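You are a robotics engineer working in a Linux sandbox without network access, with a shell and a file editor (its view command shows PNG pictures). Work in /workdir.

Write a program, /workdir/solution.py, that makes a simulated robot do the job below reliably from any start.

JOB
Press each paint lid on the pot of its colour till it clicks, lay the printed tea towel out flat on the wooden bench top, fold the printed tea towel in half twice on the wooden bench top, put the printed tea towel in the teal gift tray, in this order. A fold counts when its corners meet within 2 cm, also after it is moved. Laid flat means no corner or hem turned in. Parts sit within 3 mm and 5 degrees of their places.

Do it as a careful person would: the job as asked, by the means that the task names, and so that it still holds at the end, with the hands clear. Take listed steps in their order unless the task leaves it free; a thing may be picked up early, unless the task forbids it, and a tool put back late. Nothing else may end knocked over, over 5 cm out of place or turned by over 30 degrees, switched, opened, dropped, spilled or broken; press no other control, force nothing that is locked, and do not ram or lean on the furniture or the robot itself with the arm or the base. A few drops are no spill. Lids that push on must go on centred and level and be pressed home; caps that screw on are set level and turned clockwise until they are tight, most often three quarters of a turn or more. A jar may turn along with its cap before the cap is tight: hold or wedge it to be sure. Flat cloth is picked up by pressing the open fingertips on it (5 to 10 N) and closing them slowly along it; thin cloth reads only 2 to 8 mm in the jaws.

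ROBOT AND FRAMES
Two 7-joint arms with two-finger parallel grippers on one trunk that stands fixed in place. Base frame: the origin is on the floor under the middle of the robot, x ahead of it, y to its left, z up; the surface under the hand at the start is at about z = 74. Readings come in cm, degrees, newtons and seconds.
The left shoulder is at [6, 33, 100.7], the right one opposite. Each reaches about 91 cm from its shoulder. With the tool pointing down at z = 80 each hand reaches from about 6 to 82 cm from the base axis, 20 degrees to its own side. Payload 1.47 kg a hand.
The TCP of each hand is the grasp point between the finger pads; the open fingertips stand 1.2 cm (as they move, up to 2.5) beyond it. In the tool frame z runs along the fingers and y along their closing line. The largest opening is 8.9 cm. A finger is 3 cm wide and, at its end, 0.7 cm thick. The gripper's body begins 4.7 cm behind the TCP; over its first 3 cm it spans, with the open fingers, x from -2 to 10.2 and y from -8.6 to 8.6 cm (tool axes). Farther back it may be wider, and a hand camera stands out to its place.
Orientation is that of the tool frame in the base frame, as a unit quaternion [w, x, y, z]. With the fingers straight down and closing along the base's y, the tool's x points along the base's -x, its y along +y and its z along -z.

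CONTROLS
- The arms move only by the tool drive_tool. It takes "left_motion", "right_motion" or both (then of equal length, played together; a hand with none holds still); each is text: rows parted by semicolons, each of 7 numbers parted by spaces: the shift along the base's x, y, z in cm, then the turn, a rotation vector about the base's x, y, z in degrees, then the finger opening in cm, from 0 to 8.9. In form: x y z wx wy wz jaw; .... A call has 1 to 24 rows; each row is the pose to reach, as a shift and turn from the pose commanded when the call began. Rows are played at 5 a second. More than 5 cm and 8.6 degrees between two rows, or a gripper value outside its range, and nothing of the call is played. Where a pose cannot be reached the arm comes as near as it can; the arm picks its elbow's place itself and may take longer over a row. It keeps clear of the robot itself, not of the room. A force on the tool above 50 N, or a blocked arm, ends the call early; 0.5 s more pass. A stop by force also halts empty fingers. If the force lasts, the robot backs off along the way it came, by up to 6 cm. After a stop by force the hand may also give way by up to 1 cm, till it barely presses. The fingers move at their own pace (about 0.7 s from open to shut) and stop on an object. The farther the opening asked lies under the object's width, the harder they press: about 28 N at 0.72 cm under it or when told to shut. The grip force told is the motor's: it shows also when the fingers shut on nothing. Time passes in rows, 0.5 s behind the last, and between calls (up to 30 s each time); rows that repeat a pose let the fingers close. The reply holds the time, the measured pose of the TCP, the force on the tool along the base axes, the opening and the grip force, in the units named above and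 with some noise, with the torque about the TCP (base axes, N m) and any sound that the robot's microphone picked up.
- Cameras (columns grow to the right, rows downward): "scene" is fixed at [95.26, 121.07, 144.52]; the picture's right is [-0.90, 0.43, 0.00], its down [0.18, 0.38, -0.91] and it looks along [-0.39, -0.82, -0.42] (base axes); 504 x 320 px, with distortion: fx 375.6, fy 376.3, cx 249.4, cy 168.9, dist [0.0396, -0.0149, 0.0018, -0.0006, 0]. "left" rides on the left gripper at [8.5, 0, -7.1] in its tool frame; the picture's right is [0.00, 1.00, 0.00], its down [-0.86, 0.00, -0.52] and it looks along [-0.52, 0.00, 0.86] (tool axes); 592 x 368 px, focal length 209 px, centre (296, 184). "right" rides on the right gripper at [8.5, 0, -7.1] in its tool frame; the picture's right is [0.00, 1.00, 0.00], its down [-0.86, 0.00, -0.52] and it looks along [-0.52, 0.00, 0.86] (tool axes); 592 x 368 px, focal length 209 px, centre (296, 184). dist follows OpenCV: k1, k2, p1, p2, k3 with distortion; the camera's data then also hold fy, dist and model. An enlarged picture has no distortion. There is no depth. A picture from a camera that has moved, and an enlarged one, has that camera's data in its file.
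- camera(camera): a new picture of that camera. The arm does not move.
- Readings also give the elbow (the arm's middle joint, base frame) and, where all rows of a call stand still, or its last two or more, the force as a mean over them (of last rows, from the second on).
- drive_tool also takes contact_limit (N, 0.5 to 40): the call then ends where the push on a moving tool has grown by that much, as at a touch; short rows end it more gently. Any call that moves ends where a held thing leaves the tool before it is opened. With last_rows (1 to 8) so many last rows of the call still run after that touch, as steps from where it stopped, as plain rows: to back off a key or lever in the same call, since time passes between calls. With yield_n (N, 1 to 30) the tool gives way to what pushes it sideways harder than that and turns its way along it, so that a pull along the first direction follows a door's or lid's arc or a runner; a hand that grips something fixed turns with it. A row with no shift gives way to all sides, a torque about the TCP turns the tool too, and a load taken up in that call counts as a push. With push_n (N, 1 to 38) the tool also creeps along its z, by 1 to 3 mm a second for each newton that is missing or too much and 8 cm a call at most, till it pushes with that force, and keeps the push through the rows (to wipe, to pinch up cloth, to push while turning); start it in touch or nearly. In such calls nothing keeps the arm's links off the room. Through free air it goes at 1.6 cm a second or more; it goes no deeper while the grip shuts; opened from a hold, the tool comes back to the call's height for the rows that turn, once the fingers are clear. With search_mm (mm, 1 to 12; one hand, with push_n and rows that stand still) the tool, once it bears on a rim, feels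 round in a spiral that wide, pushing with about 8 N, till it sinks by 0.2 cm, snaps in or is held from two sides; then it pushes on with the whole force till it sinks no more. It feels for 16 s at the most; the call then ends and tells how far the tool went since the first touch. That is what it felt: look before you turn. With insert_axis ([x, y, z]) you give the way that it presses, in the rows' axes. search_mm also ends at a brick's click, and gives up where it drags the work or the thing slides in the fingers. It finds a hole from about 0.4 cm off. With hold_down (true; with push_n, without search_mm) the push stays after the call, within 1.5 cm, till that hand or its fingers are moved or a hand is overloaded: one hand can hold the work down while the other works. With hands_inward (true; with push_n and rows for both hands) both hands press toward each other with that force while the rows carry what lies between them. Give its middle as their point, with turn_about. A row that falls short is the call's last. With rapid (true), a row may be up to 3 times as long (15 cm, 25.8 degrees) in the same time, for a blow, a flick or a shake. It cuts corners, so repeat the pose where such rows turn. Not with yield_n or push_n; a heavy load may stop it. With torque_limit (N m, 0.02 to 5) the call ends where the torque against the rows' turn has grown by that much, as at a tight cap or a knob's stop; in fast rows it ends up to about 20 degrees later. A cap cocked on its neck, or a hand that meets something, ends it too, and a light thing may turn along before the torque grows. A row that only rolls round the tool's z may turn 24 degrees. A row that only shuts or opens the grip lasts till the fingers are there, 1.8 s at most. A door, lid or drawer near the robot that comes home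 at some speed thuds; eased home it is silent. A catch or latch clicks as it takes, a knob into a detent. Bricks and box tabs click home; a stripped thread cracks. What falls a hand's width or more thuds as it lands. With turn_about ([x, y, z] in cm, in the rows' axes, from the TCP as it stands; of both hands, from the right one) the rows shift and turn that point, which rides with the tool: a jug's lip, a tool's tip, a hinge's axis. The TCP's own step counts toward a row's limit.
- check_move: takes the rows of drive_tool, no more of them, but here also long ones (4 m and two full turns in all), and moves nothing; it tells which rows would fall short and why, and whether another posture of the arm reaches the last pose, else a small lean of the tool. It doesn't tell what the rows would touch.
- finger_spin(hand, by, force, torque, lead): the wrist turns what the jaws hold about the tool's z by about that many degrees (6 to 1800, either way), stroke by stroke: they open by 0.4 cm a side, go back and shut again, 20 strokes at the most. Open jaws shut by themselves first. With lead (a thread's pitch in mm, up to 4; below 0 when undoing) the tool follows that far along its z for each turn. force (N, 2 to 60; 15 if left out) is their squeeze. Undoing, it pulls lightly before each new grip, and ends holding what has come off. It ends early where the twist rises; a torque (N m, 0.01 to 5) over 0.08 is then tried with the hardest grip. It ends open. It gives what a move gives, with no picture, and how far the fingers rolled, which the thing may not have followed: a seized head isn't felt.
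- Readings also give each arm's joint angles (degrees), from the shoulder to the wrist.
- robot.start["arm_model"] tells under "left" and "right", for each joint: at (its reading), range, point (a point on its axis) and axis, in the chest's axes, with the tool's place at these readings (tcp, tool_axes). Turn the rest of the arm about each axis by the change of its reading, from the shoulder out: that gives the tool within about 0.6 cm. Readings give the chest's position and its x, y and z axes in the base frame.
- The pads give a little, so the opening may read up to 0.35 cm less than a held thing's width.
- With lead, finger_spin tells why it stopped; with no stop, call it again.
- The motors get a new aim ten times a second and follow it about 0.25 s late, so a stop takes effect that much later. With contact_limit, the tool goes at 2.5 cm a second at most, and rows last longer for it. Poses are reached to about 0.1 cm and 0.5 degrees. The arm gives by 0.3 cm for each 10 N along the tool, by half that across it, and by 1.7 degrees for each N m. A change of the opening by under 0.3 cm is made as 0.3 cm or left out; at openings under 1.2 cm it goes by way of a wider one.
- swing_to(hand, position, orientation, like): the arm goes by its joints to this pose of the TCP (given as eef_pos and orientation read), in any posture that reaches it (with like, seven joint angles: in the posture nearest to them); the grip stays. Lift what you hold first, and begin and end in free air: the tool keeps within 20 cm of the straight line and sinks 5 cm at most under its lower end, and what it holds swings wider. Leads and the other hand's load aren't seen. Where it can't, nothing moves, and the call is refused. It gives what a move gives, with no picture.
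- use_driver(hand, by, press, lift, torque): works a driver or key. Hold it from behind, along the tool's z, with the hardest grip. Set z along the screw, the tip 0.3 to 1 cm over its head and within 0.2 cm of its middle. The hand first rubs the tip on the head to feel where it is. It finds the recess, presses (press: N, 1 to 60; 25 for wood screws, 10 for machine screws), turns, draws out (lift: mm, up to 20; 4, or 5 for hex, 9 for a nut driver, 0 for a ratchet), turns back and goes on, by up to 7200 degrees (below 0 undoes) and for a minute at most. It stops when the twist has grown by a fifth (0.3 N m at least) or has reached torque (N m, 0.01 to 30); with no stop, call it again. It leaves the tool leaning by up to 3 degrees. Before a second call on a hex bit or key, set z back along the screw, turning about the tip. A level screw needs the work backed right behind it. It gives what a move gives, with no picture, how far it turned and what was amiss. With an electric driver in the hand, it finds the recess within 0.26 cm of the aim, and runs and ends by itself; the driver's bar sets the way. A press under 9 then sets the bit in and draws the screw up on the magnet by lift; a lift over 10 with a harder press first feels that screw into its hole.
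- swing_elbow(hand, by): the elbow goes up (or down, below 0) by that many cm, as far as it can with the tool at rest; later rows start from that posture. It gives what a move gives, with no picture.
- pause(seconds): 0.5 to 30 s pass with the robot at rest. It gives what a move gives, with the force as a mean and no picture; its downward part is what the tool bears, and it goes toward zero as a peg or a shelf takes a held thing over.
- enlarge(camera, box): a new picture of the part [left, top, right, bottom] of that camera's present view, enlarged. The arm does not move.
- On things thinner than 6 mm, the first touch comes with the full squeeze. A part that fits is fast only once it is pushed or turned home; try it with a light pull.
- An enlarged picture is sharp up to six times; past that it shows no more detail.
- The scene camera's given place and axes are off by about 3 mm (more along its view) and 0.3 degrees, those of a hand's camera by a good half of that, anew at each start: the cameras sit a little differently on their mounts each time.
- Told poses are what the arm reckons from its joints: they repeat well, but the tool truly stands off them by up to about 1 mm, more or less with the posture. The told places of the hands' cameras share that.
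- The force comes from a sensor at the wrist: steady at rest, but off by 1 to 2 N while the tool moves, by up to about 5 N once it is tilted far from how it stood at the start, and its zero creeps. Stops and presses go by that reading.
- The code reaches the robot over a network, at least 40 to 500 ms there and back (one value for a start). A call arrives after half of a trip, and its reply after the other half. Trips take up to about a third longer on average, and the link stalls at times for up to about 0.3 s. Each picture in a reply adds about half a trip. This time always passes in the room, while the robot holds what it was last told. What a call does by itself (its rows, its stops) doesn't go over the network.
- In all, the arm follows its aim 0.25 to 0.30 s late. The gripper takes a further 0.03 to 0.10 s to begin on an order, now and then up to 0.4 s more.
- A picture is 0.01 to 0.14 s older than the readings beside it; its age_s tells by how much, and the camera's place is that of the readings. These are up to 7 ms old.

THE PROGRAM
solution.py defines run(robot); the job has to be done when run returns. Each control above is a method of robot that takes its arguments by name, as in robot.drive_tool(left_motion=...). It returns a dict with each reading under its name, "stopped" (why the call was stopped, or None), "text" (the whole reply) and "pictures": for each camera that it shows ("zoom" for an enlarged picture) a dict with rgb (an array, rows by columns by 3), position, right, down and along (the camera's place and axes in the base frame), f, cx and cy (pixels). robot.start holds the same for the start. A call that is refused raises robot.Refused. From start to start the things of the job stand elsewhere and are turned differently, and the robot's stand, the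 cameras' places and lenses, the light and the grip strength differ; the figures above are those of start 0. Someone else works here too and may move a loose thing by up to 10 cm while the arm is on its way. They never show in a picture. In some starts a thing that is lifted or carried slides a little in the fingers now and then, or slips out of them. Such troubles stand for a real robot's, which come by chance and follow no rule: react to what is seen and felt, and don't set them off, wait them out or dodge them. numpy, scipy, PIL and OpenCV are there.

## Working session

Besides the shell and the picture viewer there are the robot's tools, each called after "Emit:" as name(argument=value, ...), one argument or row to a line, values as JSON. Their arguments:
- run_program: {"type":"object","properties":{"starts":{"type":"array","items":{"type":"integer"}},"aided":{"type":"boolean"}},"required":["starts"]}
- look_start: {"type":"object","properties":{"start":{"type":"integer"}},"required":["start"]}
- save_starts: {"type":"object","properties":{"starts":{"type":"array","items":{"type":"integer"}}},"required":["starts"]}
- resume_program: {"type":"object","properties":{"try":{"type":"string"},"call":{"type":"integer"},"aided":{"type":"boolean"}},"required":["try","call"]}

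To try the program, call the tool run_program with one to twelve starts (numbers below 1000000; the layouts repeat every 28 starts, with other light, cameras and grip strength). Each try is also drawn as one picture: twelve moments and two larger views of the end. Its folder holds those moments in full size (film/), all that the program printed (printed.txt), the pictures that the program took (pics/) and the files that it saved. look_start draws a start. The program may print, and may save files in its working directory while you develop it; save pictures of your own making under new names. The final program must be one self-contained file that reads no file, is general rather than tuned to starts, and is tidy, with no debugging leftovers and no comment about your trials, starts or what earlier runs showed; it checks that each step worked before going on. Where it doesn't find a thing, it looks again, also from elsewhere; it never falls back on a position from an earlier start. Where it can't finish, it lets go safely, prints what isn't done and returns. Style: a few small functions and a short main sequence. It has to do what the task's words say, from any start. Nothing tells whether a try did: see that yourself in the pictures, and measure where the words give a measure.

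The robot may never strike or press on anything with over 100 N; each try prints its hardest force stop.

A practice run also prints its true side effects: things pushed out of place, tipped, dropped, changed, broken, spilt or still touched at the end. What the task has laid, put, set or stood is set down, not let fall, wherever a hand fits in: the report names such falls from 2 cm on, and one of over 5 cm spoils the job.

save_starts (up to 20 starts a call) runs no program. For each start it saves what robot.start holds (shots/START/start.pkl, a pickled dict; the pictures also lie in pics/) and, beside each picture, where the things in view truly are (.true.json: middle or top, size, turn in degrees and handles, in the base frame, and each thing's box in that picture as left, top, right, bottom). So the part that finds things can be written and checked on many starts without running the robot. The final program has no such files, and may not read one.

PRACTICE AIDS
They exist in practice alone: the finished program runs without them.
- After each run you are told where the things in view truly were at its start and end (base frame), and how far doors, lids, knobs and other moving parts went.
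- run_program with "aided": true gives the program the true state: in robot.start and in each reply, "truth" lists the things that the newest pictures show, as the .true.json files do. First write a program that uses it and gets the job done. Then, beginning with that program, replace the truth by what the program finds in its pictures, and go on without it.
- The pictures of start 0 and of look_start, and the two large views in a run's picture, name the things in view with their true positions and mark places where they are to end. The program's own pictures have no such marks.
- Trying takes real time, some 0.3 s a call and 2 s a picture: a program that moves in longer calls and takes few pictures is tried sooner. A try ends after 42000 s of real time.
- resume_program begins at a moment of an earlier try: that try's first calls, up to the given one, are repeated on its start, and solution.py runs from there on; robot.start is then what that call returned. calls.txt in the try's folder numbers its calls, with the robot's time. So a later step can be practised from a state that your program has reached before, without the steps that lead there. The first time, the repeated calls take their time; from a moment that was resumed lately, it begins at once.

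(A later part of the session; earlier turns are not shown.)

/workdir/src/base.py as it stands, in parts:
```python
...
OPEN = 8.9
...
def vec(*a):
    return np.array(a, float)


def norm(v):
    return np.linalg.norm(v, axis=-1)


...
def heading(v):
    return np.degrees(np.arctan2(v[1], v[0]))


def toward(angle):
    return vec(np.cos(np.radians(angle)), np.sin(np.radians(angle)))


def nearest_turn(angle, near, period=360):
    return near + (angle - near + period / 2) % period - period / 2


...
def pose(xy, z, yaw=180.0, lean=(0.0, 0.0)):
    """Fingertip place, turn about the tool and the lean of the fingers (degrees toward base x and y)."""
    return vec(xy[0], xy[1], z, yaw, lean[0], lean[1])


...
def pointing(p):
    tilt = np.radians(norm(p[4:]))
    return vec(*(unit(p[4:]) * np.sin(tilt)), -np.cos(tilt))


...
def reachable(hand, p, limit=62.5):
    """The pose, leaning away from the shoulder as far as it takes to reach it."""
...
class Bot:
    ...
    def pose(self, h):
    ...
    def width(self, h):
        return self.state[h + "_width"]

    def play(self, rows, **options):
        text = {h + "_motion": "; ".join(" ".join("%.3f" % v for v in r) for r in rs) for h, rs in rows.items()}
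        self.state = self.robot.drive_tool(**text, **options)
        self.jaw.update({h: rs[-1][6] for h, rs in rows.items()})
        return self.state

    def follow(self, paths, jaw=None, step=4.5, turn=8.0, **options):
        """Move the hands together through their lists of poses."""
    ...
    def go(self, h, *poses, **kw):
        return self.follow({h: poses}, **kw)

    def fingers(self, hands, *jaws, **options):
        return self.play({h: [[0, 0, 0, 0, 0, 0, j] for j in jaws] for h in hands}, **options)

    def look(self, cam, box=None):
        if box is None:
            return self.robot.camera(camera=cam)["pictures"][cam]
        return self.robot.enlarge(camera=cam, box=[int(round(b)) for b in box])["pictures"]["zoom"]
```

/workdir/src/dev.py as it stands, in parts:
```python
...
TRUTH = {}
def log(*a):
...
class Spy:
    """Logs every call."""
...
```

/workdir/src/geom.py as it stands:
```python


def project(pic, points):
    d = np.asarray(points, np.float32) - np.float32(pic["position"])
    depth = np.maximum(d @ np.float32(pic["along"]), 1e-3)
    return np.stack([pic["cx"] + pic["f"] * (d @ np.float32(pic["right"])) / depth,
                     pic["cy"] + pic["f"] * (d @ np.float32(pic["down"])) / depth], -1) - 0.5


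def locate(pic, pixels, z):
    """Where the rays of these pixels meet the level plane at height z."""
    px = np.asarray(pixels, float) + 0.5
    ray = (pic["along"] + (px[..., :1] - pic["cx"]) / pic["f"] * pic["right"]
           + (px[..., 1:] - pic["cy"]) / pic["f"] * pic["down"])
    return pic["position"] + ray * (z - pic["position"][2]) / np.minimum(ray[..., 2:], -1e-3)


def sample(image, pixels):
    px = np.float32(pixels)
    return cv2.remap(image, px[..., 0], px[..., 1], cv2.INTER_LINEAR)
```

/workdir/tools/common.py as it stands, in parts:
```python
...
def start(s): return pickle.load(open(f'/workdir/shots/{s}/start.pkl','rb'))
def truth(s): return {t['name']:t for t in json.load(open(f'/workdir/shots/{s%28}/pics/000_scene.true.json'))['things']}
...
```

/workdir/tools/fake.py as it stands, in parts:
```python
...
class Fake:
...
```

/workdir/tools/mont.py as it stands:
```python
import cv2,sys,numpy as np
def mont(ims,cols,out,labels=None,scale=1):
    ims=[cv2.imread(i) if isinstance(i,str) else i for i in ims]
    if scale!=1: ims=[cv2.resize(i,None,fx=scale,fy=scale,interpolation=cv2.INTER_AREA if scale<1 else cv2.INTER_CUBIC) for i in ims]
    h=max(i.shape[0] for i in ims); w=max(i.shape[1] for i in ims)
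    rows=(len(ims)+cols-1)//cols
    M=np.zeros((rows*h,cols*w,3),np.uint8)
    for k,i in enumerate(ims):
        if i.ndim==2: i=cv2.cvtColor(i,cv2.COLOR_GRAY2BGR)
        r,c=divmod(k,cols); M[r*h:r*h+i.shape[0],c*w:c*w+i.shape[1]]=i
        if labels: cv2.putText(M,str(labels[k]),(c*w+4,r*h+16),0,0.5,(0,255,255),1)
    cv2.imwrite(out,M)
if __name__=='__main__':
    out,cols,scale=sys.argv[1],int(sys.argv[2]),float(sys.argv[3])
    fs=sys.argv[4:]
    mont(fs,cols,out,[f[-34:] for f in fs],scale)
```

```bash
cd /workdir && cat src/e4.py && cat tools/common.py tools/pv.py tools/stage.py tools/fake.py && nproc && free -g
```

```text
VAR = {}
_starts = [0, 3, 5, 8, 12, 13, 15, 17, 18, 20, 21, 25]
for i, s in enumerate(_starts):
    VAR[s] = dict(mode=["along", "across", "edge"][i % 3], opening=[3.0, 4.5][(i // 3) % 2], inset=[2.0, 3.2][(i // 6) % 2])
V = VAR.get(START, VAR[0])


def corners():
    return np.array(TRUTH["printed tea towel"]["own_corners"])


def pinch(b, spots, opening, layers=1):
    """spots: hand -> (xy, yaw)"""
    z = TOP + 0.2 * layers - 0.1 + tip_length(opening) - TIP
    b.follow({h: [reachable(h, pose(xy, TOP + 8, yaw), 64), pose(xy, TOP + 2, yaw), pose(xy, z + 0.5, yaw), pose(xy, z + 0.2, yaw), pose(xy, z, yaw)] for h, (xy, yaw) in spots.items()}, jaw=opening)
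    dz = {h: np.clip((b.force(h)[2] - 7) / 33, -0.25, 0.5) for h in spots}
    js = [opening * 0.6, 0] if START % 2 else [opening * 0.7, opening * 0.4, 0]
    b.play({h: [[0, 0, dz[h] + tip_length(j) - tip_length(opening), 0, 0, 0, j] for j in js] for h in spots})
    for h in spots:
        b.look(h)
    b.follow({h: [b.pose(h) + vec(0, 0, 3, 0, 0, 0)] for h in spots}, step=1.5)


def yaw_for(h, closing, near):
    return nearest_turn(heading(closing) + 90, near, 180)


def view(b, h, xy, z=110):
    b.go(h, reachable(h, pose(xy, z, 10 if h == "left" else 350)), jaw=OPEN)
    return b.look(h)


def held(b, h):
    d = norm(corners() - b.pose(h)[:3])
    return int(np.argmin(d)), d


def take_corner(b, h, k, inward, near):
    for attempt in range(3):
        c = corners()[k]
        closing = inward if V["mode"] == "along" else vec(-inward[1], inward[0]) if V["mode"] == "across" else toward(heading(inward) + 45)
        pinch(b, {h: (c[:2] + inward * (V["inset"] + attempt * 0.7), yaw_for(h, closing, near))}, V["opening"] + attempt * 1.0)
        b.look(h)
        log("TAKE", k, "attempt", attempt, "z", corners()[k][2], "w", b.width(h), held(b, h)[1])
        if b.width(h) > 0.06:
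            return
        b.fingers([h], 4)
    raise RuntimeError("no corner")


def run(robot):
    try:
        main(robot)
    except Exception:
        log(_tb.format_exc())


def main(robot):
    b = Bot(Spy(robot))
    log(V)
    tw = vec(*TRUTH["printed tea towel"]["centre"])[:2]
    bx, by, _ = TRUTH["wooden bench top"]["top"]
    xn, y0 = bx - 40, by - 2
    L = lambda *a, **k: reachable("left", pose(*a, **k))
    R = lambda *a, **k: reachable("right", pose(*a, **k))
    b.follow({"left": [L(tw + [-8, 0], 100, 90)], "right": [R((xn + 10, by - 38), 105, 300)]})
    b.look("left")
    off = [(-6, 0), (-6, -3), (-3, 3), (-2, -3)][_starts.index(START) % 4] if START >= 0 else (0, 0)
    pinch(b, {"left": (tw + off, 90)}, 4.5, 3)
    for rnd in range(3):
        p = b.pose("left")
        b.go("left", L(p[:2], 110, 90), L((xn + 34, y0 + 46), 128, 90))
        b.go("left", L((xn + 34, y0 + 46), 127, 90), L((xn + 31, y0 + 2), 82, 90), step=3.5)
        P = b.pose("left")[:2]
        b.fingers(["left"], OPEN)
        b.go("left", L(P, 92, 90), L((xn + 25, y0 + 20), 105, 10))
        b.look("left")
        c = corners()
        A = int(np.argmax(norm(c[:, :2] - P)))
        take_corner(b, "left", A, unit(P - c[A, :2]), 110)
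        p = b.pose("left"); yl = p[3]
        T = vec(xn + 18, y0 - 3)
        b.go("left", L(p[:2] + [-3, -8], 110, yl), L(T + [8, 15], 133, yl), L(T, 130, yl))
        b.go("left", L(T, 128, yl), L(T + [0, 28], 102, yl), step=3)
        view(b, "right", (xn + 10, max(y0 - 8, -28)), 100)
        c = corners()
        A, d = held(b, "left")
        log("KITE", d)
        if np.sort(d)[1] > 12 and d.min() < 8 or START < 0:
            break
        p = b.pose("left")
        b.go("left", L((xn + 30, y0 + 25), 80, 90))
        b.fingers(["left"], OPEN)
        b.go("left", L((xn + 25, y0 + 20), 100, 90))
        b.look("left")
        b.go("right", R((xn + 10, y0 - 25), 105, 300))
        pinch(b, {"left": (vec(*TRUTH["printed tea towel"]["centre"])[:2], 90)}, 4.5, 3)
    C = (A + 2) % 4
    take_corner(b, "right", C, unit(c[A, :2] - c[C, :2]), 230)
    yr = b.pose("right")[3]
    half = 27 - V["inset"] - 1.5
    X = xn + 32
    b.follow({"left": [L((X, y0 + half - 2), 106, yl), L((X, y0 + half), 106, yl)], "right": [R((X, y0 - half + 2), 106, yr), R((X, y0 - half), 106, yr)]})
    b.look("scene")
    b.follow({"left": [L((X, y0 + half), 99, yl), L((xn + 6, y0 + half), 80, yl)], "right": [R((X, y0 - half), 99, yr), R((xn + 6, y0 - half), 77, yr)]}, step=3)
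    b.fingers(["right"], 4)
    b.go("right", b.pose("right") + vec(0, -2, 8, 0, 0, 0))
    view(b, "right", (xn + 12, max(y0 - 10, -28)), 105)
    c = corners()
    k = 3 - A
    log("length", norm(c[k] - c[A]), norm(c[k] - c[C]))
    take_corner(b, "right", k, unit(unit(c[A, :2] - c[k, :2]) + unit(c[C, :2] - c[k, :2])), 250)
    yr = b.pose("right")[3] - 34
    half = 22.5 - 0.7 * V["inset"] - 1.0
    X = xn + 36
    b.follow({"left": [L((X - 10, y0 + half - 2), 112, yl), L((X, y0 + half), 112, yl)], "right": [R((X - 10, y0 - half + 2), 112, yr), R((X, y0 - half), 112, yr)]})
    b.look("scene"); b.look("left"); b.look("right")
    b.follow({"left": [L((X, y0 + half), 104, yl), L((xn + 10, y0 + half), 80, yl), L((xn + 4, y0 + half), 75.2, yl)], "right": [R((X, y0 - half), 104, yr), R((xn + 10, y0 - half), 80, yr), R((xn + 4, y0 - half), 75.2, yr)]}, step=3)
    b.fingers(HANDS, 2, 4)
    b.follow({h: [b.pose(h) + vec(-1, SIDE[h], 3, 0, 0, 0), b.pose(h) + vec(-1, 8 * SIDE[h], 25, 0, 0, 0)] for h in HANDS})
    view(b, "right", (xn + 10, max(y0 - 5, -28)), 108)
    log("FLAT", TRUTH["printed tea towel"])
    c = corners()[:, :2]
    order = np.argsort(c[:, 0])
    near = dict(zip(("right", "left"), sorted(order[:2], key=lambda k: c[k, 1])))
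    far = dict(zip(("right", "left"), sorted(order[2:], key=lambda k: c[k, 1])))
    u = unit(sum(c[near[h]] - c[far[h]] for h in HANDS))
    v = vec(u[1], -u[0])
    e = V["inset"] * 0.7
    grip = {h: c[far[h]] + u * e - SIDE[h] * v * 2.0 for h in HANDS}
    drop = {h: c[near[h]] - u * e - SIDE[h] * v * 2.0 for h in HANDS}
    cl = v if V["mode"] == "across" else u
    yaws = {"left": yaw_for("left", cl, 135), "right": yaw_for("right", cl, 225)}
    pinch(b, {h: (grip[h], yaws[h]) for h in HANDS}, V["opening"])
    ts = np.linspace(0.15, 1, 9) * np.pi
    b.follow({h: [pose(grip[h] + (drop[h] - grip[h]) * (1 - np.cos(t)) / 2, TOP + 1.2 + 8 * np.sin(t), yaws[h]) for t in ts] for h in HANDS}, step=2.5)
    b.look("right")
    b.fingers(HANDS, 2, 4)
    b.follow({h: [b.pose(h) + vec(-1, 0, 3, 0, 0, 0), b.pose(h) + vec(-1, 8 * SIDE[h], 25, 0, 0, 0)] for h in HANDS})
    view(b, "right", (xn + 8, max(y0 - 5, -28)), 100)
    log("FOLD1", TRUTH["printed tea towel"])
    c = corners()[:, :2]
    grip = (c[near["right"]] + c[far["right"]]) / 2 - u * 7 + v * e
    drop = (c[near["left"]] + c[far["left"]]) / 2 - u * 7 - v * e
    yr = yaw_for("right", v if V["mode"] != "across" else u, 140)
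    b.go("left", L((xn + 12, y0 + 50), 100, 180))
    pinch(b, {"right": (grip, yr)}, V["opening"], 2)
    b.go("right", *[R(grip + (drop - grip) * (1 - np.cos(t)) / 2, TOP + 1.6 + 12 * np.sin(t), yr) for t in ts], step=2.5)
    b.look("right")
    b.fingers(["right"], 2, 4)
    b.go("right", b.pose("right") + vec(0, 1, 3, 0, 0, 0), b.pose("right") + vec(0, 1, 10, 0, 0, 0))
    view(b, "right", (xn + 8, max(y0 + 5, -28)), 98)
    log("FOLD2", TRUTH["printed tea towel"])
    c = corners()[:, :2]
    grip = c.mean(0) - u * 7 - v * 3
    yl = yaw_for("left", v, 180)
    b.go("right", R((xn + 8, max(y0 - 15, -28)), 98, 350))
    pinch(b, {"left": (grip, yl)}, 5, 4)
    tray = vec(*TRUTH["towel tray"]["top"])[:2]
    b.go("left", L(grip + [0, -8], 98, yl), L(grip + [0, -5], 103, yl), L(tray + [0, -10], 102, yl), L(tray + [0, -10], 96, yl), L(tray + [0, 4], 81, yl), L(tray + [0, 8.5], 76, yl), step=2.5)
    b.fingers(["left"], 2, 3.5)
    b.go("left", b.pose("left") + vec(0, 0, 10, 0, 0, 0))
    b.go("left", L(tray + [5, 0], 98, 180), jaw=OPEN)
    b.look("left")
    log("TRAY", TRUTH["printed tea towel"])
import sys,json,glob,os,pickle,cv2,numpy as np
sys.path.insert(0,'/workdir/tools')
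from mont import mont
def loadpic(f):
    p=json.load(open(f[:-4]+'.json'))
    for k in ('position','right','down','along'): p[k]=np.array(p[k],float)
    p['rgb']=cv2.imread(f)[:,:,::-1].copy(); p['file']=f
    return p
def runpics(r):
    return [loadpic(f) for f in sorted(glob.glob(f'/workdir/runs/{r}/pics/*.png')) if not os.path.basename(f).startswith('000')]
def start(s): return pickle.load(open(f'/workdir/shots/{s}/start.pkl','rb'))
def truth(s): return {t['name']:t for t in json.load(open(f'/workdir/shots/{s%28}/pics/000_scene.true.json'))['things']}
def src(*names):
    g={}
    exec(''.join(open(f'/workdir/src/{n}.py').read() for n in names),g)
    return g
import sys,glob,os
sys.path.insert(0,'/workdir/tools')
from mont import mont
# usage: pv.py cols scale run:idx,idx ...   (idx among the program's own pictures)
cols,scale=int(sys.argv[1]),float(sys.argv[2]); fs=[];lab=[]
for a in sys.argv[3:]:
    r,_,ix=a.partition(':')
    ps=[p for p in sorted(glob.glob(f'/workdir/runs/{r}/pics/*.png')) if not os.path.basename(p).startswith('000')]
    idx=range(len(ps)) if not ix else [int(i) for i in ix.split(',')]
    for i in idx: fs.append(ps[i]); lab.append(f'{r}:{i} '+os.path.basename(ps[i])[:-4])
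mont(fs,cols,'/workdir/tmp/a.png',lab,scale)
# stage.py RUN KEY cols scale [offset] [nth] : montage of the picture taken just before the log line starting with KEY
import sys,re; sys.path.insert(0,'/workdir/tools')
from common import *
def picbefore(d,key,off=0,nth=0):
    k=None;ks=[]
    for l in open(d+'/log.txt'):
        m=re.search(r'PIC (\d+)',l)
        if m: k=int(m.group(1))
        if l.startswith(key): ks.append(k)
    if len(ks)<=nth or not ks: return None
    ps=[p for p in sorted(glob.glob(d+'/pics/*.png')) if not os.path.basename(p).startswith('000')]
    return ps[ks[nth]+off]
if __name__=='__main__':
    run,key,cols,scale=sys.argv[1],sys.argv[2],int(sys.argv[3]),float(sys.argv[4])
    off=int(sys.argv[5]) if len(sys.argv)>5 else 0
    nth=int(sys.argv[6]) if len(sys.argv)>6 else 0
    fs=[];lab=[]
    for d in sorted(glob.glob(f'/workdir/runs/{run}_start*'),key=lambda d:int(d.split('start')[-1])):
        f=picbefore(d,key,off,nth)
        if f: fs.append(f); lab.append(d.split('start')[-1]+' '+os.path.basename(f))
    mont(fs,cols,'/workdir/tmp/a.png',lab,scale)
"""Kinematic stand-in for the robot: catches coding slips and row-limit refusals before a real try."""
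import sys; sys.path.insert(0,'/workdir/tools')
from common import *
from scipy.spatial.transform import Rotation as Rot
class Fake:
    class Refused(Exception): pass
    def __init__(s,k):
        s.start=start(k); s.start['truth']=list(truth(k).values()); s.st=dict(s.start); s.t=0
    def drive_tool(s,**kw):
        st=dict(s.st); lim=3 if kw.get('rapid') else 1
        for h in('left','right'):
            if h+'_motion' not in kw: continue
            rows=np.array([[float(v) for v in r.split()] for r in kw[h+'_motion'].split(';')])
            assert len(rows)<=24 and rows[:,6].min()>=0 and rows[:,6].max()<=8.9
            pr=np.zeros(7)
            for r in rows:
                assert np.linalg.norm(r[:3]-pr[:3])<=5*lim,(h,r,pr)
                assert np.degrees((Rot.from_rotvec(r[3:6],degrees=True)*Rot.from_rotvec(pr[3:6],degrees=True).inv()).magnitude())<=8.6*lim,(h,r,pr)
                j=list(st[h+'_joint angles']); j[6]+=(1 if h=='left' else -1)*(Rot.from_rotvec(r[3:6],degrees=True)*Rot.from_rotvec(pr[3:6],degrees=True).inv()).as_rotvec(degrees=True)[2]; st[h+'_joint angles']=j
                pr=r
            st[h+'_eef_pos']=list(np.array(st[h+'_eef_pos'])+pr[:3])
            w,x,y,z=st[h+'_orientation']; q=(Rot.from_rotvec(pr[3:6],degrees=True)*Rot.from_quat([x,y,z,w])).as_quat(); st[h+'_orientation']=[q[3],*q[:3]]
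            st[h+'_width']=max(pr[6],0.3)
        s.t+=len(rows)*.2+.8; st['time_s']=s.t; s.st=st
        return st
    def camera(s,camera): return s.st
2
               total        used        free      shared  buff/cache   available
Mem:               3           0           3           0           0           3
Swap:              0           0           0
```

```bash
cd /workdir && rm -f truth0*.json && python3 -c "
import sys; sys.path.insert(0,'tools')
from common import *
t=truth(0)
for k,v in t.items(): print(k, {a:b for a,b in v.items() if a!='name'})
for s in range(28):
    t={}
    for c in ('scene','left','right'):
        t.update({x['name']:x for x in json.load(open(f'shots/{s}/pics/000_{c}.true.json'))['things']})
    st=start(s)
    print(s, t['wooden bench top']['top'][:2], [ (k[:3],v.get('centre'),v.get('tilt',v.get('tilt_deg'))) for k,v in t.items() if 'lid' in k and 'board' not in k and v.get('centre',[0,0,0])[2] not in (74.6,75.5)], st['left_eef_pos'], st['right_eef_pos'])
"; cat tools/mont.py
```

```text
red paint lid {'centre': [47.2, -58.1, 74.6], 'size': [4.1, 4.1, 1.2], 'yaw': -89.0, 'tilt': 0, 'foot_top_z': [74.0, 75.2], 'box': [178, 141, 186, 146]}
yellow paint lid {'centre': [45.0, -41.0, 75.5], 'size': [4.1, 4.1, 1.2], 'yaw': 146.0, 'tilt': 0, 'foot_top_z': [74.9, 76.1], 'box': [192, 150, 201, 155]}
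green paint lid {'centre': [44.1, -49.3, 75.5], 'size': [4.1, 4.1, 1.2], 'yaw': -155.0, 'tilt': 0, 'foot_top_z': [74.9, 76.1], 'box': [188, 145, 196, 150]}
blue paint lid {'centre': [44.6, -25.8, 74.6], 'size': [4.1, 4.1, 1.2], 'yaw': 47.0, 'tilt': 0, 'foot_top_z': [74.0, 75.2], 'box': [203, 163, 212, 169]}
orange paint lid {'centre': [33.1, -56.0, 74.6], 'size': [4.1, 4.1, 1.2], 'yaw': 83.0, 'tilt': 0, 'foot_top_z': [74.0, 75.2], 'box': [205, 139, 212, 143]}
black paint lid {'centre': [31.2, -45.9, 75.3], 'size': [4.1, 4.1, 1.2], 'yaw': 20.0, 'tilt': 22, 'foot_top_z': [73.8, 76.8], 'box': [215, 143, 223, 148]}
printed tea towel {'centre': [69.3, 38.0, 76.0], 'corners': [[59.9, 31.6, 76.0], [78.9, 29.9, 76.6], [83.8, 43.0, 75.0], [60.9, 45.7, 77.5]], 'top_z': 80.3, 'own_corners': [[74.9, 43.7, 74.1], [67.6, 44.2, 74.1], [71.0, 39.6, 74.8], [73.3, 43.3, 75.2]], 'lies_open': 0.21, 'box': [155, 235, 244, 293]}
wooden bench top {'top': [67.3, -7.8, 74.0], 'size': [118.0, 80.0], 'yaw': 90.0}
towel tray {'top': [40.1, 30.5, 74.4], 'size': [29.2, 21.7], 'yaw': -89.0}
paint set {'centre': [60.3, -43.8, 76.1], 'size': [16.4, 11.0, 4.2], 'yaw': -90.0, 'tilt': 0, 'foot_top_z': [74.0, 78.2], 'box': [147, 144, 180, 167]}
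lid board {'centre': [41.3, -44.8, 74.4], 'size': [12.6, 19.0, 0.9], 'yaw': -90.0, 'tilt': 0, 'foot_top_z': [74.0, 74.9], 'box': [179, 143, 223, 160]}
teal gift tray {'centre': [40.1, 30.5, 75.7], 'size': [30.0, 22.5, 3.5], 'yaw': -89.0, 'tilt': 0, 'foot_top_z': [74.0, 77.5], 'box': [231, 192, 335, 262]}
0 [67.3, -7.8] [('bla', [31.2, -45.9, 75.3], 22)] [45.3, 9.41, 100.26] [49.73, -29.2, 101.7]
1 [72.3, -12.8] [] [44.96, 10.94, 103.82] [40.57, -22.14, 108.62]
2 [62.3, -22.8] [('red', [26.0, -60.3, 75.2], 20)] [38.68, 6.03, 105.19] [39.66, -32.92, 105.48]
3 [62.3, -12.8] [] [38.81, 5.18, 104.91] [37.88, -26.49, 106.02]
4 [67.3, -17.8] [] [38.12, 8.89, 107.71] [27.35, -66.92, 102.75]
5 [62.3, -2.8] [] [42.8, 17.63, 103.3] [45.49, -22.66, 99.64]
6 [72.3, -2.8] [] [43.33, 16.2, 103.1] [42.58, -17.88, 103.73]
7 [67.3, -27.8] [('bla', [30.8, -71.1, 75.1], 15)] [46.13, -3.8, 101.28] [35.41, -47.96, 109.72]
8 [67.3, -12.8] [] [43.87, 14.88, 100.76] [41.05, -21.3, 102.06]
9 [62.3, -22.8] [] [46.15, -3.66, 100.66] [10.35, -72.82, 103.23]
10 [62.3, -2.8] [] [42.86, 17.42, 107.63] [40.23, -22.9, 105.14]
11 [67.3, -22.8] [('red', [45.0, -50.0, 75.3], 22), ('yel', [32.1, -60.9, 75.2], 17), ('blu', [38.8, -50.3, 75.2], 17)] [46.23, 2.56, 104.45] [23.69, -68.94, 108.23]
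12 [62.3, -2.8] [] [41.2, 21.11, 109.72] [44.25, -13.61, 100.78]
13 [62.3, -2.8] [] [43.76, 14.93, 106.09] [36.64, -13.77, 108.56]
14 [72.3, -12.8] [('yel', [35.7, -57.3, 75.1], 14)] [38.42, 7.91, 106.65] [38.49, -25.75, 108.1]
15 [67.3, 2.2] [] [39.37, 24.3, 105.78] [45.24, -9.77, 103.42]
16 [67.3, -22.8] [('bla', [30.3, -62.5, 75.1], 15)] [38.95, 4.14, 105.99] [11.36, -72.68, 100.74]
17 [72.3, -12.8] [('bla', [50.1, -57.7, 75.1], 15)] [45.54, 8.03, 99.14] [38.96, -30.21, 109.73]
18 [72.3, -27.8] [('gre', [36.7, -58.8, 75.1], 16)] [46.32, -0.42, 107.85] [24.18, -68.66, 106.66]
19 [72.3, -22.8] [] [38.99, 3.61, 108.79] [25.36, -68.02, 100.01]
20 [62.3, -12.8] [('gre', [45.4, -44.8, 75.3], 23), ('ora', [26.3, -47.2, 75.3], 23)] [38.65, 6.4, 107.98] [20.75, -70.22, 99.23]
21 [67.3, -17.8] [] [48.53, 8.6, 100.61] [44.98, -30.86, 99.95]
22 [62.3, -12.8] [('yel', [44.1, -52.4, 75.4], 24)] [44.39, 12.96, 102.77] [40.14, -23.13, 104.69]
23 [72.3, -2.8] [('ora', [56.1, -43.9, 75.4], 26)] [46.3, 26.54, 99.27] [41.99, -19.5, 101.64]
24 [62.3, -12.8] [('ora', [27.2, -42.2, 75.1], 15)] [43.92, 14.64, 100.96] [40.16, -28.29, 108.68]
25 [72.3, -2.8] [('bla', [40.8, -46.7, 75.3], 22)] [43.83, 14.88, 106.59] [42.82, -17.59, 102.26]
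26 [62.3, -12.8] [] [44.19, 13.46, 99.04] [41.66, -20.07, 105.59]
27 [72.3, -12.8] [('yel', [43.3, -57.4, 75.2], 16), ('gre', [36.7, -56.8, 75.1], 15)] [38.03, 9.38, 109.19] [48.29, -33.48, 100.57]
import cv2,sys,numpy as np
def mont(ims,cols,out,labels=None,scale=1):
    ims=[cv2.imread(i) if isinstance(i,str) else i for i in ims]
    if scale!=1: ims=[cv2.resize(i,None,fx=scale,fy=scale,interpolation=cv2.INTER_AREA if scale<1 else cv2.INTER_CUBIC) for i in ims]
    h=max(i.shape[0] for i in ims); w=max(i.shape[1] for i in ims)
    rows=(len(ims)+cols-1)//cols
    M=np.zeros((rows*h,cols*w,3),np.uint8)
    for k,i in enumerate(ims):
        if i.ndim==2: i=cv2.cvtColor(i,cv2.COLOR_GRAY2BGR)
        r,c=divmod(k,cols); M[r*h:r*h+i.shape[0],c*w:c*w+i.shape[1]]=i
        if labels: cv2.putText(M,str(labels[k]),(c*w+4,r*h+16),0,0.5,(0,255,255),1)
    cv2.imwrite(out,M)
if __name__=='__main__':
    out,cols,scale=sys.argv[1],int(sys.argv[2]),float(sys.argv[3])
    fs=sys.argv[4:]
    mont(fs,cols,out,[f[-34:] for f in fs],scale)
```

View /workdir/start0/pics/000_right.png

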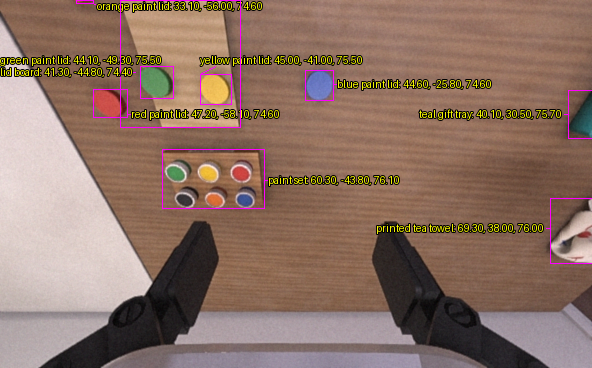

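```bash
cd /workdir && cat > src/e5.py <<'EOF'


_starts = [0, 2, 7, 11, 18, 20, 22, 23, 25, 27, 15, 9]
IDX = _starts.index(START) if START in _starts else 0


def zoom_on(b, h, pic, point, size):
    c = project(pic, point)
    half = size * pic["f"] / ((point - pic["position"]) @ pic["along"])
    w, hh = min(half * 1.6087, 296), min(half, 184)
    cx, cy = np.clip(c[0], w, 592 - w), np.clip(c[1], hh, 368 - hh)
    return b.look(h, [cx - w, cy - hh, cx + w, cy + hh])


def run(robot):
    try:
        main(robot)
    except Exception:
        log(_tb.format_exc())


def main(robot):
    b = Bot(Spy(robot))
    h = "right"
    R = lambda *a, **k: reachable("right", pose(*a, **k))
    b.follow({"left": [pose((35, 35), 105, 10)], "right": [R((38, -46), 110, 340)]})
    b.look(h); log("OVER1")
    b.go(h, R((55, -46), 108, 180))
    b.look(h); b.look(h, [116, 0, 476, 224]); log("OVER2")
    order = ["black", "orange", "blue", "green", "yellow", "red"]
    for i, colour in enumerate(order):
        name = colour + " paint lid"
        for again in range(3):
            t = TRUTH[name]
            c = vec(*t["centre"])
            board = TRUTH["lid board"]
            lean = vec(0, 0)
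            bc = vec(*board["centre"])[:2]
            ax = [toward(board["yaw"]), toward(board["yaw"] + 90)]
            if t["tilt"] > 3:
                k = int(np.argmax([abs((c[:2] - bc) @ a) - s / 2 for a, s in zip(ax, board["size"])]))
                out = ax[k] * np.sign((c[:2] - bc) @ ax[k])
                lean = -out * t["tilt"]
                yaw = nearest_turn(heading(out), 180, 180)
                if IDX % 3 == 2:
                    lean = lean * 0
            else:
                def room(yaw):
                    pts = np.array([c[:2] + toward(yaw) * a + toward(yaw + 90) * s for a in (-1.5, 0, 1.5) for s in (-3.8, -2.5, 2.5, 3.8)])
                    d = [norm(pts - vec(*o["centre"])[:2]).min() - 2.05 for n, o in TRUTH.items() if n.endswith("paint lid") and n != name]
                    for n in ["paint set"] + (["lid board"] if c[2] < 75 else []):
                        o = TRUTH[n]
                        q = pts - vec(*o["centre"])[:2]
                        d.append(np.maximum(abs(q @ toward(o["yaw"])) - o["size"][0] / 2, abs(q @ toward(o["yaw"] + 90)) - o["size"][1] / 2).min())
                    return min(min(d), 1.0) - abs(yaw - 180) / 1000
                yaw = max(range(90, 271, 15), key=room)
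                log("room", room(yaw))
            b.go(h, R(c[:2] - toward(yaw) * 7, 86, yaw), jaw=OPEN)
            pic = b.look(h); zoom_on(b, h, pic, c, 5); log("LIDTOP", colour, TRUTH[name])
            if norm(vec(*TRUTH[name]["centre"]) - c) > 0.2:
                log("MOVED", name)
                continue
            grip = pose(c, c[2], yaw, lean)
            axis = pointing(grip)
            at = lambda d: grip + vec(*(axis * d), 0, 0, 0)
            b.go(h, at(-6), jaw=6.0)
            pic = b.look(h); zoom_on(b, h, pic, c, 4); log("LIDHOVER", colour, TRUTH[name])
            if norm(vec(*TRUTH[name]["centre"]) - c) > 0.2:
                log("MOVED", name)
                continue
            b.go(h, at(-1.5), step=2.5)
            b.go(h, at(0.4), contact_limit=5)
            b.fingers([h], 0)
            b.go(h, at(-3), pose(c, 85, yaw), step=3)
            if b.width(h) > 3:
                break
        for again in range(3):
            ps = TRUTH["paint set"]
            u = toward(nearest_turn(ps["yaw"], 90, 180))
            v = vec(u[1], -u[0])
            pot = vec(*ps["centre"])[:2] + u * 5.4 * (i % 3 - 1) + v * (2.7 if i < 3 else -2.7)
            yaw = heading(v) + 180 + [0, 45][IDX % 2]
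            b.go(h, pose(pot, 85.5, yaw))
            pic = b.look(h); b.look(h, [176, 125, 416, 274]); log("POT", colour, pot, TRUTH["paint set"], TRUTH[name])
            if TRUTH["paint set"]["centre"] == ps["centre"]:
                break
            log("MOVED set")
        off = toward(yaw + 90 * ((IDX // 2 + i) % 4)) * [0, 0.1, 0.2, 0.3, 0.45, 0.15][(i + IDX) % 6]
        inhand = vec(*TRUTH[name]["centre"]) - b.pose(h)[:3]
        aim = pot + off - inhand[:2]
        b.go(h, pose(aim, 80.0, yaw), pose(aim, 78.8, yaw), step=3)
        log("PRESS", colour, "off", off, "inhand", inhand, "search" if IDX >= 6 else "plain")
        if IDX >= 6:
            b.fingers([h], 0, 0, 0, push_n=36, search_mm=4)
        else:
            for f in (6, 20, 36):
                b.fingers([h], 0, 0, 0, push_n=f)
        log(b.state["text"][-700:] if i == 0 else "", [k for k in b.state if i == 0])
        b.look(h, [176, 125, 416, 274]); log("PRESSED", colour, pot, TRUTH[name], TRUTH["paint set"])
        b.play({h: [[0, 0, 0.0, 0, 0, 0, 4.6]]})
        b.go(h, b.pose(h) + vec(0, 0, 2, 0, 0, 0), pose(pot, 85.5, yaw), step=3)
        b.look(h, [176, 125, 416, 274]); log("LEFT", colour, pot, TRUTH[name], TRUTH["paint set"])
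    b.go(h, R(vec(*ps["centre"])[:2], 90, 180), jaw=OPEN)
    b.look(h); b.look(h, [176, 60, 416, 209]); log("END")
EOF
cat src/base.py src/geom.py src/dev.py src/e5.py > solution.py
cat >> tools/fake.py <<'EOF'
    def _pic(s,camera):
        return dict(s.start['pictures'][camera])
    def camera(s,camera): return {'pictures':{camera:s._pic(camera)}}
    def enlarge(s,camera,box): return {'pictures':{'zoom':s._pic(camera)}}
EOF
cat tmp/f.py; cd tmp && python3 -c "
import sys; sys.path.insert(0,'/workdir/tools'); sys.path.insert(0,'/workdir')
from fake import *
import solution
solution.run(Fake(0))" | tail -12 | cut -c1-250; python3 -c "
import pickle; s=pickle.load(open('/workdir/shots/0/start.pkl','rb')); print({k:type(v) for k,v in s['pictures']['right'].items()})"
```

```text
import sys; sys.path.insert(0,'tools')
from fake import *
g={}; exec(open('solution.py').read().replace('corners()[k][2] > 75.3','True'),g)
g['run'](Fake(18))
#247 [0] t=214.4  r n=3 [68.0, -18.85, 78.8, 180.0, 0.0, 0.0] F[0.0, 0.0, 0.0] w0.30 j7=18 | {'push_n': 36}  
 []
#248 [0] PIC 97 right [176, 125, 416, 274]   
PRESSED red [57.6, -38.4] {'name': 'red paint lid', 'centre': [47.2, -58.1, 74.6], 'size': [4.1, 4.1, 1.2], 'yaw': -89.0, 'tilt': 0, 'foot_top_z': [74.0, 75.2], 'box': [178, 141, 186, 146]} {'name': 'paint set', 'centre': [60.3, -43.8, 76.1], 'size':
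#249 [0] t=215.4  r n=1 [68.0, -18.85, 78.8, 180.0, 0.0, 0.0] F[0.0, 0.0, 0.0] w4.60 j7=18 |   
#250 [0] t=218.0  r n=9 [57.6, -38.4, 85.5, 180.0, 0.0, 0.0] F[0.0, 0.0, 0.0] w4.60 j7=18 |   
#251 [0] PIC 98 right [176, 125, 416, 274]   
LEFT red [57.6, -38.4] {'name': 'red paint lid', 'centre': [47.2, -58.1, 74.6], 'size': [4.1, 4.1, 1.2], 'yaw': -89.0, 'tilt': 0, 'foot_top_z': [74.0, 75.2], 'box': [178, 141, 186, 146]} {'name': 'paint set', 'centre': [60.3, -43.8, 76.1], 'size': [1
#252 [0] t=219.2  r n=2 [60.3, -43.8, 90.0, 180.0, 0.0, 0.0] F[0.0, 0.0, 0.0] w8.90 j7=18 |   
#253 [0] PIC 99 right   
#254 [0] PIC 100 right [176, 60, 416, 209]   
END
{'position': <class 'numpy.ndarray'>, 'right': <class 'numpy.ndarray'>, 'down': <class 'numpy.ndarray'>, 'along': <class 'numpy.ndarray'>, 'f': <class 'float'>, 'cx': <class 'float'>, 'cy': <class 'float'>, 'age_s': <class 'float'>, 'rgb': <class 'numpy.ndarray'>}
```

```bash
cd /workdir && python3 - <<'EOF'
s=open('src/e5.py').read()
if 'NOT IN HAND' not in s:
    s=s.replace('''        aim = pot + off - inhand[:2]
''','''        if norm(inhand[:2]) > 1.2 or b.width(h) < 3:
            log("NOT IN HAND", colour, inhand)
            continue
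        aim = pot + off - inhand[:2]
''')
open('src/e5.py','w').write(s)
EOF
cat src/base.py src/geom.py src/dev.py src/e5.py > solution.py; grep -n "NOT IN HAND" solution.py; python3 -c "import ast;ast.parse(open('solution.py').read())"
```

```text
308:            log("NOT IN HAND", colour, inhand)
```

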